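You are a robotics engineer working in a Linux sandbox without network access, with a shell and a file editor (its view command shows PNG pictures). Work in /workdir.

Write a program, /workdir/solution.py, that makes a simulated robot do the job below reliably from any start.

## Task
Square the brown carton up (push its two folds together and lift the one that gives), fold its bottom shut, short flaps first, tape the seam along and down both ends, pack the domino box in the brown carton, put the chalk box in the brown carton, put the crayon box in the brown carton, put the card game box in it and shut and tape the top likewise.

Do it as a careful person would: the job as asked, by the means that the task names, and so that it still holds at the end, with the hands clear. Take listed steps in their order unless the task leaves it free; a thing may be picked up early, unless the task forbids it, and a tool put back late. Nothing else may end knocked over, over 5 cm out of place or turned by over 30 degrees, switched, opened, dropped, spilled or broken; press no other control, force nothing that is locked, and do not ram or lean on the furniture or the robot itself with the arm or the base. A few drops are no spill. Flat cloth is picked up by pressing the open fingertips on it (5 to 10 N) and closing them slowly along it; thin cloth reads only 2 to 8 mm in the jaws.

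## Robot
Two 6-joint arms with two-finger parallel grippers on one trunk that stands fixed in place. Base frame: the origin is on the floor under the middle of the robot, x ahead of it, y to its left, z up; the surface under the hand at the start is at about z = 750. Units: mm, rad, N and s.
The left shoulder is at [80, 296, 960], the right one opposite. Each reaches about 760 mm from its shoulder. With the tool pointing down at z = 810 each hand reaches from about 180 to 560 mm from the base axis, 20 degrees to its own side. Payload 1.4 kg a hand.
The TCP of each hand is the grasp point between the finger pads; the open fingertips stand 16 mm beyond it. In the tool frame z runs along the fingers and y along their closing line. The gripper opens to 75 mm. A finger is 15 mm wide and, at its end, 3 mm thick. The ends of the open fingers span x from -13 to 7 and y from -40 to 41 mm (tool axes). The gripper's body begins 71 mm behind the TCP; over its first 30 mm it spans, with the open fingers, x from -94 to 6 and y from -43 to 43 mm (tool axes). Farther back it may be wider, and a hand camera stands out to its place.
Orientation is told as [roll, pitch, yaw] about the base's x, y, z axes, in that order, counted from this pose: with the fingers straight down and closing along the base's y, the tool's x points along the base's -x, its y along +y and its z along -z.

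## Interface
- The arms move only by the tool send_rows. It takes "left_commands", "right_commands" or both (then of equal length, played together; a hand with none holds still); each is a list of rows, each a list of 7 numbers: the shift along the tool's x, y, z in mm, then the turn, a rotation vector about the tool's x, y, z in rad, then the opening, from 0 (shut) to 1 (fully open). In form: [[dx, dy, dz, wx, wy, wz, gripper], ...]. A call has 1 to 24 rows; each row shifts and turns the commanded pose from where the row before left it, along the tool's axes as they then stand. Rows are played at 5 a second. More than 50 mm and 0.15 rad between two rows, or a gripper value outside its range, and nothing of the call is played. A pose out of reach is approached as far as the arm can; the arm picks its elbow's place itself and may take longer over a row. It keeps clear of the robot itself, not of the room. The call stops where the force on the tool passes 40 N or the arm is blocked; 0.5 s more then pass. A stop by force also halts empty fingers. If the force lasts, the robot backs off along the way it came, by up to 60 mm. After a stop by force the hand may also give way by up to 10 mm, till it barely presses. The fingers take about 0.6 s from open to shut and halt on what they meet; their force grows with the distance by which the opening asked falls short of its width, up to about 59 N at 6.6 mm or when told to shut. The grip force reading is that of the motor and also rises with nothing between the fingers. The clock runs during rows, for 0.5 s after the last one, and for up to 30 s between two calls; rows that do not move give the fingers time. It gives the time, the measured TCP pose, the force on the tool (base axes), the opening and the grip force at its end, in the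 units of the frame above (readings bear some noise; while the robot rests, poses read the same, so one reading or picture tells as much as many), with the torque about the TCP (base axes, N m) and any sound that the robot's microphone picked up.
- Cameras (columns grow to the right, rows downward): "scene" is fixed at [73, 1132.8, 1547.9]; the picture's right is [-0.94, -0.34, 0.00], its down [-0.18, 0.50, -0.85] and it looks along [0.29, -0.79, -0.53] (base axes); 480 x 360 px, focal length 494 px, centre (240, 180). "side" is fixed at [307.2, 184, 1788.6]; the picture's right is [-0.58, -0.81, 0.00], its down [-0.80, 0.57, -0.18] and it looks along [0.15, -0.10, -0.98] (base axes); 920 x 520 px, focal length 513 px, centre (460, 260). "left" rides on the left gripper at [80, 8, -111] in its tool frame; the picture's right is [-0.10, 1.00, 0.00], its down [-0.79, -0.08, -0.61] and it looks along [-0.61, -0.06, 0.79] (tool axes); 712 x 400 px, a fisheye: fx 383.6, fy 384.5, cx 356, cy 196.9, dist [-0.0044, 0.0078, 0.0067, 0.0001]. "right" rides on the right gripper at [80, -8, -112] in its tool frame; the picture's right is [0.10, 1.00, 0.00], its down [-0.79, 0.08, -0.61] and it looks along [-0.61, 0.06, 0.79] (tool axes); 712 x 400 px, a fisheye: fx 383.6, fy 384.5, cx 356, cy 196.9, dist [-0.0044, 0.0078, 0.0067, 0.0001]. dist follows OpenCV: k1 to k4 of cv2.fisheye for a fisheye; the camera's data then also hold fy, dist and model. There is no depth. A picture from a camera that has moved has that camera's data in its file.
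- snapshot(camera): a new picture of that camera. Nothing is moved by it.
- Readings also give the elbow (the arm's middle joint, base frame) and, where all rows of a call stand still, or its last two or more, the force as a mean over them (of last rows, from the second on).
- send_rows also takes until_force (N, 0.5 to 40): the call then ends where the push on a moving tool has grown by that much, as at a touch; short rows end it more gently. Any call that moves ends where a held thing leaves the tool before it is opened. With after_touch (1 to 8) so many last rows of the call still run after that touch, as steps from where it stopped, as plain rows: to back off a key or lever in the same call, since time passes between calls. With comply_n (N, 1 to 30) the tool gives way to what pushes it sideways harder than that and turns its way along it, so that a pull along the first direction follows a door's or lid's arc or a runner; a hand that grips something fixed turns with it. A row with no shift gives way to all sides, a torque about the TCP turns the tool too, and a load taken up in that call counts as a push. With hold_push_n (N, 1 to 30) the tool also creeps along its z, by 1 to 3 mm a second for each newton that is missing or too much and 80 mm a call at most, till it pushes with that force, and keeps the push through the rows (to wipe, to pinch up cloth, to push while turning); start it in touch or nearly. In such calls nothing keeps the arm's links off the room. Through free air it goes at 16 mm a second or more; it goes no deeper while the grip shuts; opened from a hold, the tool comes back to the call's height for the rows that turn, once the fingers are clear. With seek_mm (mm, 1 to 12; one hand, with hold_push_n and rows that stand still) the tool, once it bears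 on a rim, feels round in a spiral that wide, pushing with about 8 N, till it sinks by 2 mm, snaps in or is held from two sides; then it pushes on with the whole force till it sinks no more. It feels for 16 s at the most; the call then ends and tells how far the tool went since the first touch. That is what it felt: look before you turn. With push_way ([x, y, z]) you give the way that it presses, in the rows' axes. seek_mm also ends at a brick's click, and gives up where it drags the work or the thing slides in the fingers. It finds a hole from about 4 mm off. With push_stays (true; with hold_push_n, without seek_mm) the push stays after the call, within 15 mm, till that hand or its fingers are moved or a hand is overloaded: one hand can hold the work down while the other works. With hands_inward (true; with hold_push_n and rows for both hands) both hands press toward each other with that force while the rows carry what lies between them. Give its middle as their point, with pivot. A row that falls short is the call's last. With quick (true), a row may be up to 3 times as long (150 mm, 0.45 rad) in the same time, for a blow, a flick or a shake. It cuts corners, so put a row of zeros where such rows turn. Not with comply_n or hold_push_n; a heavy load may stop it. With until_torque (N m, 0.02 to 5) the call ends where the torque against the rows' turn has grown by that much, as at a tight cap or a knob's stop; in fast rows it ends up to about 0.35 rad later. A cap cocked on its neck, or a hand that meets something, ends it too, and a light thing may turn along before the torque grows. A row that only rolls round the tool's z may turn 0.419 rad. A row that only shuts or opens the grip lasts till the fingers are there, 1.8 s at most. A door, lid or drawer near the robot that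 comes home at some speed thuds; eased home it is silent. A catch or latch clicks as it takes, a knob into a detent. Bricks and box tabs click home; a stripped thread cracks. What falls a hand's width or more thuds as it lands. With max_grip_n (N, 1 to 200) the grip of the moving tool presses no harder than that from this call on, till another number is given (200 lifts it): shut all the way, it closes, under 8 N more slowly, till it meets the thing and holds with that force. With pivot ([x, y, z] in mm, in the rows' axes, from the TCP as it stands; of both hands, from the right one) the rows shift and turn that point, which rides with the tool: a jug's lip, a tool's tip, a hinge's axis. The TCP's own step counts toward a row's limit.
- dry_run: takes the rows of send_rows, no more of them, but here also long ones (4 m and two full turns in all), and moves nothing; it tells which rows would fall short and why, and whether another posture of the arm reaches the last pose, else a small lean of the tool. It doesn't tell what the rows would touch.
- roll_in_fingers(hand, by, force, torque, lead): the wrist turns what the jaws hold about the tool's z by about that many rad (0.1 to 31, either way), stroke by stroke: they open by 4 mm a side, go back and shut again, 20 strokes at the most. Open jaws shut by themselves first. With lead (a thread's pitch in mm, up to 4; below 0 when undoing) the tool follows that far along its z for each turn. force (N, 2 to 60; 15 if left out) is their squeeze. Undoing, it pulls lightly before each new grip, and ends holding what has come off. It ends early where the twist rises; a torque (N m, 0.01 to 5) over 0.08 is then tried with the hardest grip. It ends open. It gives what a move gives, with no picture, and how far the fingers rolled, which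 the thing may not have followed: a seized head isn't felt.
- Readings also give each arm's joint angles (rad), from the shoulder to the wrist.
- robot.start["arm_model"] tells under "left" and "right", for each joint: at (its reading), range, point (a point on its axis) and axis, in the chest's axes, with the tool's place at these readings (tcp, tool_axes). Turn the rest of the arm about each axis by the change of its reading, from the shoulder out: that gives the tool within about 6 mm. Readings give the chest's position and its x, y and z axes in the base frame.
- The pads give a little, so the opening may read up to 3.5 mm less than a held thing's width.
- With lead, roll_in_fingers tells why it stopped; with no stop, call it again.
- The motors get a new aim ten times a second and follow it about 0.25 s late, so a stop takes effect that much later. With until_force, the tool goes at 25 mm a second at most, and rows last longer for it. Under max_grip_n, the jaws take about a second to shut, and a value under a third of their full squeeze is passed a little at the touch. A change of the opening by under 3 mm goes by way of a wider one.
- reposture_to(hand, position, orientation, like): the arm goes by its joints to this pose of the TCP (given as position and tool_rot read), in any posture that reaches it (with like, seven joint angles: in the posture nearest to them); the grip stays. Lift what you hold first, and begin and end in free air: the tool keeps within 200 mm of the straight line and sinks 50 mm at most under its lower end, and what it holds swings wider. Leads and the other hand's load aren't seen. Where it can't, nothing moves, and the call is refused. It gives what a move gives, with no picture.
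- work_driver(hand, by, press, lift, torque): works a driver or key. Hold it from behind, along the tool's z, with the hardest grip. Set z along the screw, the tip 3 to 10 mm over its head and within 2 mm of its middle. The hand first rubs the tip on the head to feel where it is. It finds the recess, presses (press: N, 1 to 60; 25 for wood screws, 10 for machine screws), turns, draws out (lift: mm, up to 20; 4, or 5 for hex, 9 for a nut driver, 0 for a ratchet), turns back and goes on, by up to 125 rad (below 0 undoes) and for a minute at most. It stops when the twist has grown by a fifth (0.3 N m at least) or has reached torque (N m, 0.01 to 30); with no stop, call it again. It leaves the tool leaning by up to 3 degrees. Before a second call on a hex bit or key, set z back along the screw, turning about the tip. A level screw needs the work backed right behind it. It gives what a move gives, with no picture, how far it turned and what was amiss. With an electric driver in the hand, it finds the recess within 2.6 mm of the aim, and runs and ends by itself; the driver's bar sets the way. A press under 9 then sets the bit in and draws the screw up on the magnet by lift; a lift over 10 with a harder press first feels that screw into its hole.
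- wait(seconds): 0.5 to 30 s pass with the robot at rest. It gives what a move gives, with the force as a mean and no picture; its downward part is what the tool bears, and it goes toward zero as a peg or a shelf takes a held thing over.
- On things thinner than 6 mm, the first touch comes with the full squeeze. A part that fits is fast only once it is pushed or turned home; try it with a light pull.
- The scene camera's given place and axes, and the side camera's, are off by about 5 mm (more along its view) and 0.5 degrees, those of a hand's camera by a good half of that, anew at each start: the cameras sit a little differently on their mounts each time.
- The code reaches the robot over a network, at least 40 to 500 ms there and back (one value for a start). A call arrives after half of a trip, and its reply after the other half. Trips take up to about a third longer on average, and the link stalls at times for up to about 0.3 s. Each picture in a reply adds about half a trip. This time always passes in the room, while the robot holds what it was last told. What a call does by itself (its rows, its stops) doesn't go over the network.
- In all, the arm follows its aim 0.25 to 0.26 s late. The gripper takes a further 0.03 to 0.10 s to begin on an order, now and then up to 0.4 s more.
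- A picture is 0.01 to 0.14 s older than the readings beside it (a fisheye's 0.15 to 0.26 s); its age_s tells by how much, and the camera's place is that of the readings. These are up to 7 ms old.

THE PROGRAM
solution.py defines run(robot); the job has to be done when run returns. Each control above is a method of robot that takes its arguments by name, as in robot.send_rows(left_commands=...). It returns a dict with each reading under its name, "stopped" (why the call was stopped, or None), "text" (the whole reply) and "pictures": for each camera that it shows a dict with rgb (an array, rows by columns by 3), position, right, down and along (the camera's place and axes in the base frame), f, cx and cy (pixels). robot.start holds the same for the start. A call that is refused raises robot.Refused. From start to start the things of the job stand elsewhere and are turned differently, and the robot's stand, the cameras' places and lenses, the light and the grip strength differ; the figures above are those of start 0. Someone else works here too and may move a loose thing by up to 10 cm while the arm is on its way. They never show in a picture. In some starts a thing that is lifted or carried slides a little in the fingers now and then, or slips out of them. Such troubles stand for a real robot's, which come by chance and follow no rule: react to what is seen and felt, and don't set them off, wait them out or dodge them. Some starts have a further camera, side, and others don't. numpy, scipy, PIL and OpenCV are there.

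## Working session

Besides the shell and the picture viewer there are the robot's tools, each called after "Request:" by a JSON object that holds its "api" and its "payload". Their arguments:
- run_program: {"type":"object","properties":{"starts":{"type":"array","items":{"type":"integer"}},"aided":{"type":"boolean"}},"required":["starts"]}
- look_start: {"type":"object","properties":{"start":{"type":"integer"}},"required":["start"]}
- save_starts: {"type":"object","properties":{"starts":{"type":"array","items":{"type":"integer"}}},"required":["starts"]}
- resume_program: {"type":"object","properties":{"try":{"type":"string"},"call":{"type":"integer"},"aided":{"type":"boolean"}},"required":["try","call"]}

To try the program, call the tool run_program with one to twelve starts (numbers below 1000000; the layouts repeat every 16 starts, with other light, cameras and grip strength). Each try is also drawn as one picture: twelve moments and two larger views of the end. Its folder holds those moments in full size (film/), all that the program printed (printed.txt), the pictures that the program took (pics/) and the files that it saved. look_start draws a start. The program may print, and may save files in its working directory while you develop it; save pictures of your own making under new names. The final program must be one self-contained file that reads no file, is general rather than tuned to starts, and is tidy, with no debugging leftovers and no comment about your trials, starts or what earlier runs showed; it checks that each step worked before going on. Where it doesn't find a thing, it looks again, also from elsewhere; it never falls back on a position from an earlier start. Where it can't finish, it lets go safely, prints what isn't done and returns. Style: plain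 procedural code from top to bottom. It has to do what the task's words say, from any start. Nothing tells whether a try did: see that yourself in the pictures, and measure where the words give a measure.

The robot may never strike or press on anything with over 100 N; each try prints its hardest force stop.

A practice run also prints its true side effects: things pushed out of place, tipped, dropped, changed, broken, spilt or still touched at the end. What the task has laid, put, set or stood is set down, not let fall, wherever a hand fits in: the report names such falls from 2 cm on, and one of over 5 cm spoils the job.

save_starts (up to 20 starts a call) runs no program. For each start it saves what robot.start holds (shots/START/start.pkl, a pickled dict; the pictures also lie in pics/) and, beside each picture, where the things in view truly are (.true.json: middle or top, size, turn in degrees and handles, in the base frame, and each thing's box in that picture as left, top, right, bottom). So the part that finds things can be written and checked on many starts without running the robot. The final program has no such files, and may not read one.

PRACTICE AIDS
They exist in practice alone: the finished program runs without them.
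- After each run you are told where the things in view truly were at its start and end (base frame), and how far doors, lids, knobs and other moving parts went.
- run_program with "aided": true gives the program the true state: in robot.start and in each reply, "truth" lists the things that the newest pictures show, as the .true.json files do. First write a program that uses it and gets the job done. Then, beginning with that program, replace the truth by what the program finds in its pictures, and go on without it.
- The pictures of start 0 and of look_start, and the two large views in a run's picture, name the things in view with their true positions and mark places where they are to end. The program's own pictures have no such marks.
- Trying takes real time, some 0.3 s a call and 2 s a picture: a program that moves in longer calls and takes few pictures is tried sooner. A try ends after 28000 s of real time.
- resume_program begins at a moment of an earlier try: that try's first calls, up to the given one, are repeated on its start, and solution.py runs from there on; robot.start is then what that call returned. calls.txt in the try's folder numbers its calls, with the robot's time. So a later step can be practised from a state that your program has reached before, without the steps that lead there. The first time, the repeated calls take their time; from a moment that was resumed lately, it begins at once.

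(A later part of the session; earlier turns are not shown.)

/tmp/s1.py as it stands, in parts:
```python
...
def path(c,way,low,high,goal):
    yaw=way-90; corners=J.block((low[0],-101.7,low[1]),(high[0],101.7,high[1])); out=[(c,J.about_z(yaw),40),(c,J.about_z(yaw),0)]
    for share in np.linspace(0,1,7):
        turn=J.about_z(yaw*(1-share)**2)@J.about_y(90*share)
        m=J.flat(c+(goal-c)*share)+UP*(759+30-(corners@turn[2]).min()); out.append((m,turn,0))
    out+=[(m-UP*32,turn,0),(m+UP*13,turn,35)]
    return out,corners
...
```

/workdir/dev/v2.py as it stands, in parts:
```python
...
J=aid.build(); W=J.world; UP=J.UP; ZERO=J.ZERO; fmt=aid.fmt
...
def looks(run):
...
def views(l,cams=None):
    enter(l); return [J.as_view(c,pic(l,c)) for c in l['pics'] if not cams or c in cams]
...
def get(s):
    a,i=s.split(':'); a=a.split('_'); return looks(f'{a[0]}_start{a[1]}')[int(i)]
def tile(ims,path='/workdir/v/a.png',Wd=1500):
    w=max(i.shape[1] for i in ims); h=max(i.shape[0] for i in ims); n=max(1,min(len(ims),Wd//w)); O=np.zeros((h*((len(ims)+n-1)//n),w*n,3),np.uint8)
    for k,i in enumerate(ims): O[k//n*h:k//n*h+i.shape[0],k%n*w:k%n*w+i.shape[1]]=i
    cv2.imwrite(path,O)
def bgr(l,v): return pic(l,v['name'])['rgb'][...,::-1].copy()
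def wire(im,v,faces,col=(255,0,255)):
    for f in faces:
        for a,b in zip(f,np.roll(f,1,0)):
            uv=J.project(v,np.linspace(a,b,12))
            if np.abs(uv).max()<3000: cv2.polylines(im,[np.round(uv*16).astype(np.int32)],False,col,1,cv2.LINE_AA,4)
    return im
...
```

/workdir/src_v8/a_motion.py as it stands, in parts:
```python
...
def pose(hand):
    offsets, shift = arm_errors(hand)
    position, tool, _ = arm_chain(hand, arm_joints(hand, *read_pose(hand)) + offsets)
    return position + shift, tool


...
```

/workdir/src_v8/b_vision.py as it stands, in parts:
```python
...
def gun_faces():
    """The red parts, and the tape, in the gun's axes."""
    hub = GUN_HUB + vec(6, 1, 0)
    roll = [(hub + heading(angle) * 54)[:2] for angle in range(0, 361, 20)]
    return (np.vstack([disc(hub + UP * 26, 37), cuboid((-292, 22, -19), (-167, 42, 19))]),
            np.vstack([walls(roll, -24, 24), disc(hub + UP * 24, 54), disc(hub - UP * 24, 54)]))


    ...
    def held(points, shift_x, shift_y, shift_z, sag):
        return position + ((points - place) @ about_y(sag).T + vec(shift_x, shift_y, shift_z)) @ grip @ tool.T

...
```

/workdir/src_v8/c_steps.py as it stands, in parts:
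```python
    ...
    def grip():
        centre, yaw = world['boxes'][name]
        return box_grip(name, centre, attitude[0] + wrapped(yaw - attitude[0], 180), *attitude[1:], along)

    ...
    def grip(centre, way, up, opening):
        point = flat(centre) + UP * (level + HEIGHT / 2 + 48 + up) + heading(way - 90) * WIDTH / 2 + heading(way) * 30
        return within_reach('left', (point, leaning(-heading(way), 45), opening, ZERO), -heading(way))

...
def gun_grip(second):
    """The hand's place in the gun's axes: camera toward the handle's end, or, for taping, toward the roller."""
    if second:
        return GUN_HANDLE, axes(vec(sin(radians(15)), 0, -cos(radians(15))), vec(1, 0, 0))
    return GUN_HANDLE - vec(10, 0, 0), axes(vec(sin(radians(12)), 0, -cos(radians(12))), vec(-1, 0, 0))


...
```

```bash
cd /workdir; grep -n "run_tape\|STEP\|stopped\|heard" runs/062_start114/trace.txt | cut -c1-260 | tail -50; grep -n "FAIL\|roller\|is_taped" runs/062_start114/vis.txt | cut -c1-220
```

```text
1:STEP 0 call 0 t 0.0
11:STEP 1 call 19 t 17.6
106:STEP 2 call 163 t 219.1
115:STEP 3 call 175 t 245.7
145:STEP 4 call 216 t 324.4
179:262 t384 run_tape:819<apply_tape:867 r[4 -3 -8 F 2 0 -3 w22] | C 395 20 880 top -0.00 -0.00 -1.00 az 152 th 89 b 87 87 53 53 t 0 ? ? 1 roller -147 40 64 
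180:263 t385 look:93<run_tape:820  | C 395 20 880 top -0.00 -0.00 -1.00 az 152 th 89 b 87 87 53 53 t 0 ? ? 1 roller -147 40 64 
181:268 t388 run_tape:830<apply_tape:867 l[-1 0 -1 F 1 -2 0 w68] | C 395 20 880 top -0.00 -0.00 -1.00 az 152 th 89 b 87 87 53 53 t 0 ? ? 1 roller -145 41 65 
182:269 t392 run_tape:831<apply_tape:867 l[-5 4 -2 F -2 2 20 w67] | C 395 19 880 top 0.00 0.00 -1.00 az 152 th 89 b 90 90 90 88 t 0 ? ? 0 roller -145 41 65 
183:270 t394 roll:826<run_tape:832 r[1 -1 -8 F 0 -0 -4 w22] | C 395 19 880 top 0.00 -0.00 -1.00 az 152 th 89 b 90 90 90 88 t 0 ? ? 0 roller -138 40 -62 
184:271 t396 roll:826<run_tape:833 r[2 -0 -9 F 1 -0 -4 w22] | C 395 19 880 top -0.00 -0.00 -1.00 az 152 th 89 b 90 90 90 88 t 0 ? ? 0 roller -118 45 -63 
185:272 t398 roll:826<run_tape:834 l[-3 2 -2 F -4 3 19 w68] r[2 -2 -9 F 6 -3 -2 w22] | C 395 19 880 top 0.00 -0.00 -1.00 az 152 th 89 b 90 90 90 88 t 0 ? ? 0 roller -117 46 -62 
186:273 t400 roll:826<run_tape:836 r[3 -3 -9 F 4 -3 -5 w22] | C 395 19 880 top 0.00 -0.00 -1.00 az 152 th 89 b 90 90 90 88 t 0 ? ? 0 roller -116 47 -36 
187:274 t402 roll:826<run_tape:837 r[3 -3 -9 F 4 -3 -6 w22] | C 395 19 880 top 0.00 0.00 -1.00 az 152 th 89 b 90 90 90 88 t 0 ? ? 0 roller -116 47 -10 
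188:275 t405 roll:826<run_tape:838 l[-6 2 -2 F -1 1 19 w68] r[1 -0 -6 F 1 -0 -3 w22] | C 395 19 880 top 0.00 -0.00 -1.00 az 152 th 89 b 90 90 90 89 t 0 ? ? -0 roller -113 50 34 
189:276 t407 roll:826<run_tape:840 r[-4 3 -12 F 1 1 -3 w22] | C 395 19 880 top 0.00 -0.00 -1.00 az 152 th 89 b 90 90 90 89 t 0 ? ? -0 roller -85 42 27 
190:277 t409 roll:826<run_tape:842 r[-3 4 -1 F 1 0 -2 w22] | C 395 19 880 top 0.00 0.00 -1.00 az 152 th 89 b 90 90 90 89 t 0 ? ? -0 roller -87 51 16 
191:278 t412 roll:826<run_tape:843 r[-2 5 -0 F 1 0 4 w22] | C 394 18 880 top -0.00 0.00 -1.00 az 153 th 89 b 90 90 90 90 t 0 ? ? -1 roller -84 49 15 
192:279 t414 roll:826<run_tape:844 r[-4 5 -0 F 1 -1 4 w22] | C 394 18 880 top -0.00 0.00 -1.00 az 152 th 89 b 90 90 90 90 t 0 ? ? -1 roller -54 46 15 
193:280 t417 run_tape:846<apply_tape:867 l[0 -3 0 F -1 -1 1 w68] | C 395 18 880 top -0.00 0.00 -1.00 az 153 th 89 b 90 90 66 90 t 0 ? ? -1 roller -51 46 15 
194:281 t420 run_tape:847<apply_tape:867 l[-10 4 -1 F 0 2 16 w0] | C 397 21 880 top -0.00 -0.00 -1.00 az 150 th 92 b 90 90 53 90 t 0 ? ? -1 roller -47 41 15 
195:282 t423 roll:826<run_tape:849 r[-3 5 2 F 1 -2 5 w22] | C 396 21 880 top -0.00 0.00 -1.00 az 150 th 92 b 90 90 53 90 t 0 ? ? -1 roller -19 44 15 
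196:283 t425 roll:826<run_tape:849 r[8 -4 -0 F 2 -1 2 w22] | C 396 21 880 top -0.00 0.00 -1.00 az 150 th 92 b 90 90 53 90 t 0 ? ? -1 roller -14 35 15 
197:284 t427 roll:826<run_tape:849 r[10 -10 -2 F 3 -2 4 w22] | C 396 21 880 top -0.00 0.00 -1.00 az 150 th 92 b 90 90 53 90 t 0 ? ? -1 roller -3 28 15 
198:285 t429 roll:826<run_tape:849 r[12 -16 -4 F 1 -3 4 w22] | C 396 21 880 top -0.00 0.00 -1.00 az 150 th 92 b 90 90 53 90 t 0 ? ? -1 roller 12 25 14 
199:286 t431 roll:826<run_tape:849 r[5 -10 -4 F 1 -1 4 w22] | C 396 21 880 top -0.00 0.00 -1.00 az 150 th 92 b 90 90 53 90 t 0 ? ? -1 roller 45 40 13 
200:287 t433 roll:826<run_tape:851 r[-16 5 -48 F 0 0 -4 w22] | C 396 21 880 top -0.00 0.00 -1.00 az 150 th 92 b 90 90 53 90 t 0 ? ? -1 roller 137 36 -52 
201:288 t438 roll:826<run_tape:852 r[1 -2 -2 F 0 -0 -4 w22] | C 396 21 880 top -0.00 0.00 -1.00 az 150 th 92 b 90 90 53 90 t 0 ? ? -1 roller 132 51 -20 
202:289 t440 roll:826<run_tape:853 l[-13 4 -4 F 2 -1 19 w0] r[4 -2 -6 F -5 1 -5 w22] | C 396 20 880 top -0.00 0.00 -1.00 az 150 th 92 b 90 90 53 90 t 0 ? ? -1 roller 118 45 -21 
203:290 t442 roll:826<run_tape:854 r[3 -3 -5 F -5 2 -4 w22] | C 396 20 880 top -0.00 0.00 -1.00 az 150 th 92 b 90 90 53 90 t 0 ? ? -1 roller 117 40 -40 
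204:291 t444 roll:826<run_tape:855 r[2 -3 -6 F -6 2 -4 w22] | C 397 20 880 top -0.00 0.00 -1.00 az 150 th 92 b 90 90 53 90 t 0 ? ? -1 roller 118 40 -63 
205:292 t447 roll:826<run_tape:856 r[-0 -2 -2 F -4 2 -4 w22] | C 397 20 880 top -0.00 0.00 -1.00 az 150 th 92 b 90 90 53 90 t 0 ? ? -1 roller 119 42 -61 
206:293 t448 roll:826<run_tape:857 l[-10 2 -1 F -0 3 16 w0] r[0 -4 -6 F 0 -0 -4 w22] | C 397 20 880 top -0.00 -0.00 -1.00 az 150 th 92 b 90 90 53 90 t 0 ? ? -1 roller 143 34 -66 
207:294 t451 roll:826<run_tape:858 r[0 -1 -12 F 0 1 -5 w22] | C 397 20 880 top -0.00 0.00 -1.00 az 150 th 92 b 90 90 53 90 t 0 ? ? -1 roller 142 38 27 
208:295 t453 run_tape:859<apply_tape:867 l[-0 1 -4 F -0 -0 0 w0] | C 399 17 880 top 0.00 0.00 -1.00 az 151 th 89 b 87 87 53 53 t 0 ? ? -1 roller 144 39 28 
209:296 t457 run_tape:860<apply_tape:867 r[0 1 22 F 0 -0 -1 w22] | C 543 -34 923 top -0.50 0.52 -0.70 az 112 th 91 b 88 88 51 62 t 0 ? ? 1 roller 2 35 50 
210:297 t458 run_tape:861<apply_tape:867 l[2 -1 -5 F -1 1 -1 w75] | C 543 -34 923 top -0.50 0.52 -0.70 az 112 th 91 b 88 88 51 62 t 0 ? ? 1 roller 2 35 50 
30:27 c267 FAIL roller 0.0 0.0 0.0 e -18.8 -41.6 2.0 (([3.7,0.3,-1.7,-0.6]),(0.24)) cpu1
31:28 c314 FAIL carton 880.0 true lying e 0.0 0.0 0.0  ((0.35),[(0.14),(0.34),(0.13),(0.35),(0.14),(0.27),(0.14),(0.26),(0.15),(0.32),(0.15),(0.31),(0.18),(0.28),(0. cpu4
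32:29 c320 FAIL carton 880.0 true lying e 0.0 0.0 0.0  ((0.39),[(0.2),(0.39),(0.14),(0.38),(0.14),(0.27),(0.22),(0.4),(0.15),(0.37),(0.18),(0.35),(0.19),(0.35),(0.21 cpu3
33:30 c326 FAIL carton 880.0 true lying e 0.0 0.0 0.0  ((0.40),[(0.21),(0.41),(0.16),(0.34),(0.13),(0.3),(0.21),(0.34),(0.2),(0.28),(0.22),(0.4),(0.22),(0.39),(0.21) cpu3
34:31 c332 FAIL carton 880.0 true lying e 0.0 0.0 0.0  ((0.36),[(0.21),(0.37),(0.18),(0.26),(0.11),(0.28),(0.2),(0.31),(0.19),(0.33),(0.18),(0.26),(0.19),(0.3),(0.22 cpu3
35:32 c338 FAIL carton 880.0 true lying e 0.0 0.0 0.0  ((0.40),[(0.16),(0.41),(0.21),(0.3),(0.15),(0.29),(0.19),(0.41),(0.18),(0.41),(0.2),(0.36),(0.2),(0.4),(0.22), cpu3
36:33 c344 FAIL carton 880.0 true lying e 0.0 0.0 0.0  ((0.34),[(0.16),(0.35),(0.13),(0.22),(0.13),(0.24),(0.21),(0.28),(0.14),(0.26),(0.19),(0.22),(0.12),(0.35),(0. cpu3
37:33 c344 FAIL back_off Trouble('the carton is not to be seen as it should stand') is_taped:874<tape_seam:889<run:996 None cpu0
```

View /workdir/runs/062_start114/film.png

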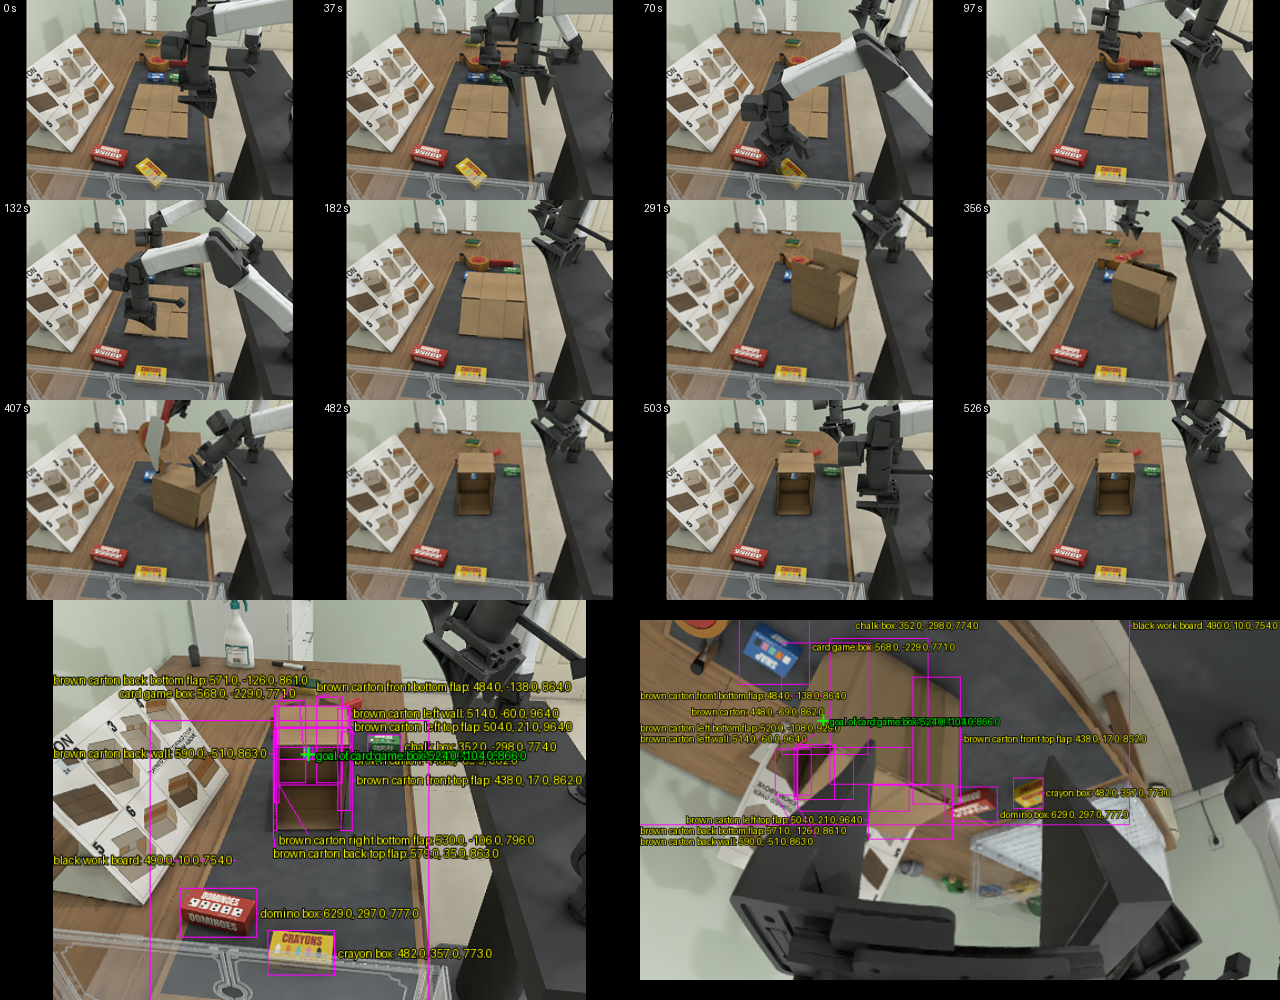

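```bash
cd /workdir; sed -n 145,180p runs/062_start114/trace.txt | cut -d'|' -f1,2 | sed 's/C 39.*t 0 ? ? 1//; s/C 39.* t [-0-9? ]*//' | cut -c1-200; sed -n 1,32p runs/062_start114/vis.txt | cut -c1-170
```

```text
STEP 4 call 216 t 324.4
217 t328 approach:125<grip_gun:708 r[0 -1 -2 F 0 0 0 w75] | 
218 t330 approach:126<grip_gun:708 r[2 -2 -1 F 2 -0 0 w75] | 
219 t331 look:93<see_gun:414  | 
223 t333 grip_gun:711<take_gun:766 r[3 2 -3 F 1 -1 -1 w56] | 
224 t334 grip_gun:712<take_gun:766 r[5 -1 1 F 0 1 0 w56] | 
225 t335 grip_gun:713<take_gun:766 r[3 1 -4 F 1 1 0 w56] | 
226 t336 grip_gun:713<take_gun:766 r[2 1 -5 F 1 1 0 w56] | 
227 t337 look:93<handle_stays:420  | 
231 t340 grip_gun:715<take_gun:766 r[4 0 1 F 0 0 1 w56] | 
232 t342 grip_gun:716<take_gun:766 r[4 1 -1 F 0 -1 1 w22] | 
233 t343 grip_gun:720<take_gun:766 r[1 1 -7 F 0 0 -4 w22] | 
234 t346 lay_gun:732<take_gun:767 r[2 2 0 F -0 1 -5 w22] |  
235 t347 lay_gun:733<take_gun:767 r[4 2 -0 F 2 -1 -3 w22] |  
236 t349 lay_gun:733<take_gun:767 r[3 2 2 F -0 0 -5 w22] |  
237 t350 lay_gun:735<take_gun:767 r[2 1 -1 F -2 0 -1 w22] |  red  503 -400 788 y46 t0 
238 t351 lay_gun:736<take_gun:767 r[4 1 -0 F -1 -0 -1 w56] |  
239 t353 lay_gun:737<take_gun:767 r[1 -0 -5 F -0 0 -0 w56] |  
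240 t354 approach:125<grip_gun:708 r[2 -1 1 F -2 0 -0 w75] |  
241 t355 approach:126<grip_gun:708 r[2 -1 2 F -2 1 0 w75] |  
242 t356 look:93<see_gun:414  |  
246 t363 grip_gun:711<take_gun:763 r[4 1 2 F 1 -1 0 w56] |  
247 t363 grip_gun:711<take_gun:763 r[4 2 1 F 1 0 0 w56] |  
248 t364 grip_gun:712<take_gun:763 r[4 -1 1 F -0 -0 1 w56] |  
249 t365 grip_gun:713<take_gun:763 r[3 1 -3 F 1 -0 -0 w56] |  
250 t366 grip_gun:713<take_gun:763 r[2 2 -6 F -0 -1 -0 w56] |  
251 t367 grip_gun:713<take_gun:763 r[2 2 -5 F 1 0 -0 w56] |  
252 t368 look:93<handle_stays:420  |  
256 t371 grip_gun:715<take_gun:763 r[3 -2 0 F -0 -0 0 w56] |  
257 t373 grip_gun:716<take_gun:763 r[2 -1 -0 F -0 -0 2 w22] |  
258 t374 grip_gun:720<take_gun:763 r[6 3 2 F 1 -0 -2 w22] |  
259 t376 take_gun:764<apply_tape:865 r[3 5 -8 F -2 1 -6 w22] |  
260 t381 apply_tape:866<tape_seam:888 r[2 0 -10 F 3 -0 -3 w22] |  
261 t383 apply_tape:866<tape_seam:888 r[2 0 -10 F -0 0 -5 w22] |  
262 t384 run_tape:819<apply_tape:867 r[4 -3 -8 F 2 0 -3 w22] |  roller -147 40 64 
263 t385 look:93<run_tape:820  |  roller -147 40 64 
4 c19 ok board 489.4 8.3 -0.3 -0.0 -0.0 0.0 2.3 -0.3 -0.2 | 0.1 0.0 0.0 1.3 2.2 -2.2 | 0.88 cpu3
4 c19 ok carton lying e 0.4 -0.3 -0.7 0.4  ((0.59),[(0.59)]) cpu1
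4 c19 ok gun e -2.8 -1.1 -0.4 ((4.76),(0.69)) cpu1
4 c19 ok domino box survey e 1.0 -2.5 -0.2  ((3.64),[(0.88),(0.44)]) cpu1
4 c19 ok chalk box survey e -1.3 -1.3 -0.1  ((8.38),[(0.87),(0.44)]) cpu1
4 c19 ok crayon box survey e 1.5 -1.0 -0.6  ((5.96),[(0.87),(0.39)]) cpu1
4 c19 ok card game box survey e -0.8 -2.5 -0.7  ((5.72),[(0.82),(0.23)]) cpu1
5 c25 ok chalk box see_box e -1.9 -1.0 0.1  ((1.96),[(0.81),(0.45)]) cpu2
6 c32 ok chalk box see_box e -2.0 -0.9 0.4  ((1.60),[(0.83),(0.49)]) cpu0
7 c50 ok chalk box find_box e -1.6 -1.7 -0.3  ((0.90),[(0.84),(0.52)]) cpu1
8 c56 ok crayon box see_box e 1.0 -2.6 -0.9  ((1.28),[(0.79),(0.22)]) cpu2
9 c64 ok crayon box see_box e 0.7 -2.7 -0.9  ((1.29),[(0.82),(0.35)]) cpu0
10 c78 ok crayon box find_box e 1.2 -3.0 -0.1  ((2.50),[(0.94),(0.30)]) cpu2
11 c84 ok card game box see_box e -1.8 -2.0 1.0  ((2.40),[(0.68),(0.26)]) cpu2
12 c90 ok card game box see_box e -2.2 -0.3 0.6  ((2.07),[(0.79),(0.25)]) cpu0
13 c107 ok card game box find_box e -0.8 -4.0 0.1  ((3.66),[(0.80),(0.22)]) cpu2
14 c114 ok tube_stays True ((0.52),[(489.83),(79.52),(-0.42),(2.35)]) cpu1
15 c126 ok carton lying e 0.7 -6.2 -0.4 -0.3  ((0.59),[(0.57),(0.59),(0.34),(0.27),(0.3),(0.6),(0.56),(0.34),(0.33),(0.26)]) cpu2
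16 c133 ok tube_stays True ((0.50),[(434.32),(74.99),(0.34),(2.42)]) cpu1
17 c147 ok carton lying e 0.3 -5.0 -0.7 0.2  ((0.71),[(0.24),(0.71),(0.72),(0.68),(0.34),(0.23),(0.72),(0.72),(0.69),(0.39)]) cpu2
18 c163 ok carton lying e -0.2 -0.5 -0.2 -0.2  ((0.72),[(0.25),(0.21),(0.29),(0.4),(0.73),(0.18),(0.1),(0.39),(0.65),(0.73)]) cpu3
19 c175 ok carton 880.0 e -1.3 -1.4 0.1 flaps -2 -2 -0 2 true 0 0 0 -0 ((0.72),[(0.73),(0.73),(0.16),(0.14),(0.15),(0.16),(0.17),(0.19),(0.21),(0.22),(0.22),(0.19)]) cpu3
20 c187 ok carton 880.0 e -1.6 -2.0 -0.1 flaps -3 83 -0 83 true 0 84 0 84 ((0.72),[(0.72),(0.72)]) cpu1
21 c199 ok carton 880.0 e -1.4 -0.7 -0.4 flaps -1 82 3 81 true 0 84 0 84 ((0.67),[(0.67),(0.67)]) cpu1
22 c216 ok carton 880.0 e -2.2 -0.7 -0.5 flaps 52 84 53 84 true 53 87 53 87 ((0.75),[(0.74),(0.74)]) cpu1
23 c222 ok gun e -4.0 -0.6 -0.5 ((2.11),(0.65)) cpu1
24 c230 ok handle_stays True 1.00 cpu0
25 c245 ok gun e -2.4 -0.5 -0.3 ((2.13),(0.58)) cpu1
26 c255 ok handle_stays True 0.94 cpu0
27 c267 FAIL roller 0.0 0.0 0.0 e -18.8 -41.6 2.0 (([3.7,0.3,-1.7,-0.6]),(0.24)) cpu1
28 c314 FAIL carton 880.0 true lying e 0.0 0.0 0.0  ((0.35),[(0.14),(0.34),(0.13),(0.35),(0.14),(0.27),(0.14),(0.26),(0.15),(0.32),(0.15),(0.31),(0.18),(0.28),(0. cpu4
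29 c320 FAIL carton 880.0 true lying e 0.0 0.0 0.0  ((0.39),[(0.2),(0.39),(0.14),(0.38),(0.14),(0.27),(0.22),(0.4),(0.15),(0.37),(0.18),(0.35),(0.19),(0.35),(0.21 cpu3
```

```bash
cd /workdir; cat src/b_vision.py | sed -n 330,600p
```

```text
    roll = [(hub + heading(angle) * 54)[:2] for angle in range(0, 361, 20)]
    return (np.vstack([disc(hub + UP * 26, 37), cuboid((-292, 22, -19), (-167, 42, 19))]),
            np.vstack([walls(roll, -24, 24), disc(hub + UP * 24, 54), disc(hub - UP * 24, 54)]))


def lying(faces):
    """A part of the gun as it lies, from the foot of its hub."""
    return faces - GUN_HUB + UP * GUN_LYING_Z


def hide(view, faces):
    """A mask without what a shape covers."""
    mask = np.ones_like(view['clear'])
    for face in faces:
        rim = np.vstack([np.linspace(face[k - 1], face[k], 6) for k in range(4)])
        cv2.fillPoly(mask, [project(view, rim).astype(np.int32)], 0)
    return cv2.erode(mask, np.ones((9, 9), np.uint8))


def filled(mask):
    """Each patch of a mask filled out to its convex outline, as a box is without its print."""
    patches = np.zeros_like(mask)
    for contour in cv2.findContours((mask > 0.5).astype(np.uint8), cv2.RETR_EXTERNAL, cv2.CHAIN_APPROX_SIMPLE)[0]:
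        if cv2.contourArea(contour) > 12:
            cv2.fillConvexPoly(patches, cv2.convexHull(contour), 1)
    return patches


def locate_box(views, name, places):
    """Find a box among some places, lying flat or, as it may after a fall, on its side."""
    length, width, height = BOXES[name]
    gun = placed(lying(np.vstack(gun_faces())), *world['gun'][0][:2], world['gun'][1])
    maps = [filled(likeness(view, name) * (hide(view, gun) if name == 'domino box' else 1)) for view in views]
    points = spread_over(box_faces(length, width, height)[:5], 24)
    weights = np.ones(len(points))
    _, x, y, _ = search(views, maps, points, weights, *places, (0, 60, 120))
    score, *guess = search(views, maps, points, weights, *near((x, y), 36, 6), range(0, 180, 10))
    if score < 0.3:
        return False
    plain = [{**view, 'slopes': [slope * (1 - cv2.erode(patch, np.ones((9, 9), np.uint8)))[..., None] for slope in view['slopes']]}
             for view, patch in zip(views, maps)]
    trials = []
    for size, doubt in (((length, width, height), 0.), ((length, height, width), 0.12)):
        place, support, _ = fit(list(plain), lambda place: [mat_part(), (placed(box_faces(*size), *place), name, 6)], guess,
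                                (20, 20, 20), (16, 10, 6, 4), np.vstack([world['shape'], gun]))
        trials.append((support - doubt, size, *place))
    support, size, x, y, yaw = max(trials)
    world['debug'] = score, [trial[0] for trial in trials]
    if support > 0.45:
        world['boxes'][name], world['sizes'][name] = (vec(x, y, 0), yaw), size
    return support > 0.45


def find_box(name):
    look_round(lambda views: locate_box(views, name, on_whole_board(14)), f'the {name} is not to be seen')


def see_box(name, hand):
    return locate_box(look((hand, 'scene', 'side')), name, near(world['boxes'][name][0], 110, 12))


def locate_gun(views, places):
    red, tape = (lying(faces) for faces in gun_faces())
    maps = [likeness(view, 'red') - likeness(view, 'tape') for view in views]
    clouds = [spread_over(red[:9], 20), spread_over(red[[-2]], 10), spread_over(tape[:18:2], 30)]
    points = np.vstack(clouds)
    weights = np.concatenate([np.full(len(cloud), sign / len(cloud)) for cloud, sign in zip(clouds, (1, 1, -1))])
    _, x, y, _ = search(views, maps, points, weights, *places, range(0, 360, 60))
    score, *place = search(views, maps, points, weights, *near((x, y), 24, 6), range(-180, 180, 5))
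    if score < 0.3:
        return False
    (x, y, yaw), support, _ = fit(list(views), lambda place: [mat_part(), (placed(red, *place), 'red', 6)], place, (20, 20, 15),
                                  (14, 9, 6, 4), np.vstack([world['shape'], placed(tape[:18] - UP * 8, *place)]))
    world['debug'] = score, support
    if support > 0.35:
        world['gun'] = vec(x, y, 0), yaw
    return support > 0.35


def find_gun():
    look_round(lambda views: locate_gun(views, on_whole_board(14)), 'the tape gun is not to be seen')


def see_gun():
    return locate_gun(look(('right', 'scene', 'side')), near(world['gun'][0], 110, 12))


def handle_stays():
    """Whether the gun's handle is still seen under the hand."""
    hub, yaw = world['gun']
    share = colour_share(look(('right', 'scene', 'side')), 'red', placed(lying(spread_over(gun_faces()[0][[-2]], 8)), *hub[:2], yaw))
    world['debug'] = share
    return share > 0.5


def roller_error(views):
    """How far the held gun's roller is from where it should be, as the gun has slid and sagged in the fingers."""
    position, tool = pose('right')
    place, grip = gun_grip(True)
    red, roll = gun_faces()
    tape = np.vstack([roll, walls([(-55, 66), (-8, -8), (0, -12), (9, -8), (12, 0)], -24, 24)])

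    def held(points, shift_x, shift_y, shift_z, sag):
        return position + ((points - place) @ about_y(sag).T + vec(shift_x, shift_y, shift_z)) @ grip @ tool.T

    numbers, support, _ = fit(list(views), lambda numbers: [mat_part(), (held(red, *numbers), 'red', 8), (held(tape, *numbers), 'tape', 6)],
                              np.zeros(4), (5, 2, 2, 2.5), (14, 10, 6, 4), world['shape'])
    world['debug'] = numbers, support
    return held(ZERO, *numbers) - roller_position() if support > 0.25 else ZERO


# ---------------------------------------------------------------- carton

def carton_faces(corner=90., upper=(0, 0, 0, 0), thickness=2.):
    """Walls, upper flaps and lower flaps about the carton's middle: its long walls run along x, and it is open along z.

    Each four come in the order long, short, long, short.
    """
    ring = [vec(a * LENGTH / 2, b * thickness, 0) + heading(corner) * b * 70 for a, b in ((1, 1), (-1, 1), (-1, -1), (1, -1), (1, 1))]
    sides, ups, downs = [], [], []
    for k, (a, b) in enumerate(zip(ring, ring[1:])):
        hinge, inward = UP * (HEIGHT / 2 + 3.5 * (1 - k % 2)), np.cross(UP, unit(b - a))
        sides.append([a - hinge, b - hinge, b + hinge, a + hinge])
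        for flaps, sign, angle in ((ups, 1, upper[k]), (downs, -1, 0)):
            reach = (UP * sign * cos(radians(angle)) + inward * sin(radians(angle))) * (FLAP + 1.5)
            flaps.append([a + hinge * sign, b + hinge * sign, b + hinge * sign + reach, a + hinge * sign + reach])
    return np.array(sides + ups + downs)


def tube_faces(x, y, yaw, angle):
    """The carton lying open-ended on a long wall, its short walls risen by an angle."""
    faces = carton_faces(180 - angle, thickness=3.5)[..., [2, 0, 1]]
    return placed(faces + UP * (BOARD_TOP + 3.5) + corner_offset(angle) / 2, x, y, yaw)


def side_faces(x, y, way):
    """The carton lying on a long wall with its shut bottom ahead."""
    return placed(carton_faces(upper=(90, 90, 90, 90))[..., [2, 0, 1]] + UP * (BOARD_TOP + WIDTH / 2), x, y, way - 90)


def standing_faces(level, x, y, way, corner, *flaps):
    faces = carton_faces(corner, flaps) if level == BOTTOM_UP_Z else carton_faces(corner, flaps)[:8]
    return placed(faces + UP * level, x, y, way)


def is_shut(level):
    return min(world['flaps'][level]) > 85


def carton_family(posture):
    """For a posture: the shape, the headings to try, guesses at its further numbers, and how far all may be off."""
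    if posture == LYING:
        return tube_faces, around(0, 50, 10), [(2,), (25,), (45,), (65,), (86,)], (20, 20, 6, 8)
    if posture == ON_SIDE:
        return side_faces, around(90, 50, 10), [()], (20, 20, 8)
    flap_spread = [0.3 if is_shut(posture) else 6] * 4
    return partial(standing_faces, posture), range(0, 180, 10), [(89, *world['flaps'][posture])], (20, 20, 8, 1.5, *flap_spread)


def best_place(views, faces, places, yaws):
    """Where a shape of the carton covers the most cardboard and the least of anything else."""
    maps = [cv2.blur(likeness(view, 'cardboard') * 2 - 1, (5, 5)) for view in views]
    points = spread_over(faces, 60)
    return search(views, maps, points, np.ones(len(points)), *places, yaws)[1:]


def fit_carton(views, posture, guess, reaches=(28, 20, 12, 7, 4)):
    """The support and the numbers of the carton's shape in a posture, and the views as adjusted to it."""
    shape, _, _, spread = carton_family(posture)
    views = list(views)
    numbers, support, _ = fit(views, lambda numbers: [mat_part(), (shape(*numbers), 'cardboard', 12)], guess, spread, reaches)
    return support, list(numbers), posture, views


def refit_flaps(views, level, numbers):
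    """Where an upper flap is not seen as expected, try it at all other angles."""
    def support(flap, angle):
        faces = standing_faces(level, *numbers[:4 + flap], angle, *numbers[5 + flap:])
        marks = edge_marks(faces, 12)
        marks = marks[marks[:, 0] // 4 == 4 + flap]
        clearness = np.concatenate([match_edges(view, faces, marks, 'cardboard', 3, faces)[3] for view in views])
        return (clearness > 0.4).sum() / (len(clearness) + 10)

    for flap in (0, 2, 1, 3):
        expected = support(flap, numbers[4 + flap])
        if expected < 0.6:
            best, angle = max((support(flap, angle), angle) for angle in range(-12, 130, 4))
            if best > max(0.55, expected + 0.15):
                numbers[4 + flap] = angle
    return fit_carton(views, level, numbers, (12, 7, 4))


def note_carton(posture, numbers):
    """Keep the carton's place, its shape, and the block round it that the hands have to pass."""
    x, y, yaw = numbers[:3]
    world['posture'], world['shape'] = posture, carton_family(posture)[0](*numbers)
    if posture == LYING:
        world['tube'] = vec(x, y, 0), yaw, numbers[3]
    else:
        world['carton'] = vec(x, y, 0), yaw % 180
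        world['flaps'][posture] = numbers[4:]
    local = world['shape'].reshape(-1, 3) @ about_z(yaw)
    low, high = local.min(axis=0), local.max(axis=0)
    world['footprint'] = about_z(yaw) @ flat(low + high) / 2, yaw, (high - low)[:2]
    world['bulk'] = (*world['footprint'], high[2]) if high[2] > BOARD_TOP + 40 else NOTHING


def locate_carton(views, postures):
    """Find the carton in whichever of the postures fits best, near its expected place if it has one."""
    guesses = []
    for posture in postures:
        shape, yaws, rests, _ = carton_family(posture)
        expected = world['tube' if posture == LYING else 'carton']
        if expected:
            guesses += [(posture, vec(*expected[0][:2], expected[1], *rest)) for rest in rests]
        places = near(expected[0], 130, 13) if expected else on_whole_board(16)
        guesses += [(posture, vec(*best_place(views, shape(0, 0, 0, *rest), places, yaws), *rest)) for rest in rests[:None if expected else 1]]
    trials = []
    for nudge in [ZERO] + [heading(angle) * 26 + UP * 7 * (-1) ** k for k, angle in enumerate(range(0, 360, 45))]:
        trials += [fit_carton(views, posture, guess + np.pad(nudge, (0, len(guess) - 3))) for posture, guess in guesses]
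        support, numbers, posture, fitted = max(trials, key=lambda trial: trial[0])
        if support > 0.56:
            break
    if posture in (BOTTOM_UP_Z, UPRIGHT_Z) and not is_shut(posture):
        support, numbers, _, fitted = refit_flaps(fitted, posture, numbers)
    world['debug'] = support, [round(trial[0], 2) for trial in trials]
    if support > 0.48:
        note_carton(posture, numbers)
        views[:] = fitted
    return support > 0.48


def see_carton(*postures):
    return look_round(lambda views: locate_carton(views, postures), 'the carton is not to be seen as it should stand')


def tube_stays():
    centre, yaw, angle = world['tube']
    support, numbers, _, _ = fit_carton(look(), LYING, [*centre[:2], yaw, angle])
    world['debug'] = support, numbers
    return support > 0.3 and np.linalg.norm(numbers[:2] - centre[:2]) < 10 and abs(numbers[2] - yaw) < 4


def colour_share(views, colour, points):
    """The share of some points on or in the carton at which at least one view shows a colour."""
    shown = [sample(likeness(view, colour) * view['clear'], project(view, points))
             * (lead_of(world['shape'], view['position'], points) < 3) for view in views]
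    return (np.max(shown, axis=0) > 0.4).mean()


def survey():
    """Find the board, and with it the faults of cameras and joints, and then the things on it."""
    views = [as_view(camera, picture) for camera, picture in arms['robot'].start['pictures'].items()]
    for count, more in enumerate(lookouts(HANDS)):
        views += more + (look(('scene', 'side')) if count == 1 else [])
        if count >= 3 and find_board(views):
            break
    else:
        raise Trouble('the board is not to be seen')
    views = views[len(arms['cameras']):]
    if not locate_carton(views, [LYING]):
        see_carton(LYING)
    if not locate_gun(views, on_whole_board(14)):
        find_gun()
    for name in BOXES:
        if not locate_box(views, name, on_whole_board(14)):
            find_box(name)
```

```bash
cd /workdir; grep -H " roller " runs/05[5-9]*/vis.txt runs/06*/vis.txt | sed 's/runs.//; s/.vis.txt//' | cut -c1-140; python3 - <<'E'
import sys; sys.path.insert(0,'dev')
from v2 import *
l=looks('062_start114')[27]; print(l['truth'].get('red tape gun'))
vs=views(l); print([v['name'] for v in vs])
position,tool=J.pose('right'); place,grip=J.gun_grip(True); red,roll=J.gun_faces()
ims=[]
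for v in vs:
    im=bgr(l,v); held=lambda p:position+(p-place)@grip@tool.T
    wire(im,v,held(red)); wire(im,v,held(roll),(0,255,0)); ims.append(im)
tile(ims)
E
```

```text
058_start101:25 c239 ok roller -4.0 -3.6 -2.9 e -4.5 -4.9 1.3 (([2.7,-2.2,1.3,-1.1]),(0.50)) cpu1
058_start101:52 c527 ok roller -3.3 -2.2 -1.9 e -0.8 -4.0 1.1 (([1.7,-2.1,1.4,-0.6]),(0.48)) cpu1
058_start104:22 c216 ok roller 1.0 6.8 -6.9 e -0.4 -8.2 -1.2 (([6.3,-3.3,1.1,2.3]),(0.50)) cpu1
058_start104:49 c508 ok roller -6.4 -6.9 -1.5 e -0.7 -7.6 1.1 (([1.5,-2.4,2.8,-1.9]),(0.55)) cpu1
058_start105:22 c209 ok roller -4.0 -8.5 -1.4 e 1.5 -6.4 1.5 (([1.8,0.3,2.7,-2.]),(0.40)) cpu1
058_start107:21 c203 ok roller -2.8 -4.2 1.2 e -3.7 -2.4 4.2 (([-1.,-0.2,1.8,-0.9]),(0.55)) cpu1
058_start107:53 c534 ok roller -3.8 -1.9 3.9 e -2.4 2.7 4.3 (([-4.2,-1.6,2.6,-0.3]),(0.49)) cpu1
058_start108:25 c240 ok roller -2.8 -2.3 -0.1 e -0.9 -3.1 1.7 (([-0.,-1.4,1.1,-0.7]),(0.56)) cpu1
058_start108:52 c533 ok roller -3.0 -3.8 0.5 e -1.8 -4.4 2.4 (([-0.5,-0.7,1.,-1.1]),(0.64)) cpu1
058_start109:25 c240 ok roller -3.9 -2.5 -0.2 e -1.2 -4.4 0.6 (([-0.1,-2.2,1.9,-0.6]),(0.55)) cpu1
058_start109:52 c532 ok roller -4.8 -3.8 -2.0 e -0.2 -4.6 0.4 (([1.7,-2.6,2.2,-1.]),(0.54)) cpu1
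058_start110:25 c231 ok roller -3.7 -5.6 -2.2 e -1.1 -3.6 1.2 (([2.3,-0.9,1.6,-1.5]),(0.61)) cpu1
058_start110:52 c531 ok roller -4.8 -9.6 -3.8 e -2.7 -3.4 0.6 (([4.2,-0.2,2.8,-2.3]),(0.53)) cpu1
058_start111:28 c268 ok roller -1.4 -6.9 -2.5 e -1.7 -8.1 0.1 (([3.1,1.6,1.1,-1.6]),(0.44)) cpu1
058_start111:55 c550 ok roller -1.6 -4.6 -0.3 e -1.1 -3.8 3.2 (([0.6,0.7,-0.6,-1.6]),(0.43)) cpu1
058_start99:27 c252 ok roller -3.0 -3.0 -3.8 e -0.7 -3.3 0.9 (([3.7,-1.8,1.3,-0.8]),(0.45)) cpu1
058_start99:54 c545 ok roller -2.7 -3.5 -2.6 e 0.3 -5.5 0.3 (([2.6,-1.1,-0.2,-1.3]),(0.45)) cpu1
062_start114:27 c267 FAIL roller 0.0 0.0 0.0 e -18.8 -41.6 2.0 (([3.7,0.3,-1.7,-0.6]),(0.24)) cpu1
062_start127:27 c265 ok roller -2.8 -1.0 -2.2 e -1.3 -4.8 2.5 (([1.9,-2.3,1.8,-0.1]),(0.46)) cpu1
{'name': 'red tape gun', 'centre': [559.0, -44.0, 1143.0], 'size': [307.0, 125.0, 58.0], 'yaw': 13.0, 'tilt': 97, 'foot_top_z': [979.0, 1307.0], 'handles': [[525.0, -41.0, 1232.0]]}
['left', 'right', 'scene', 'side']
```

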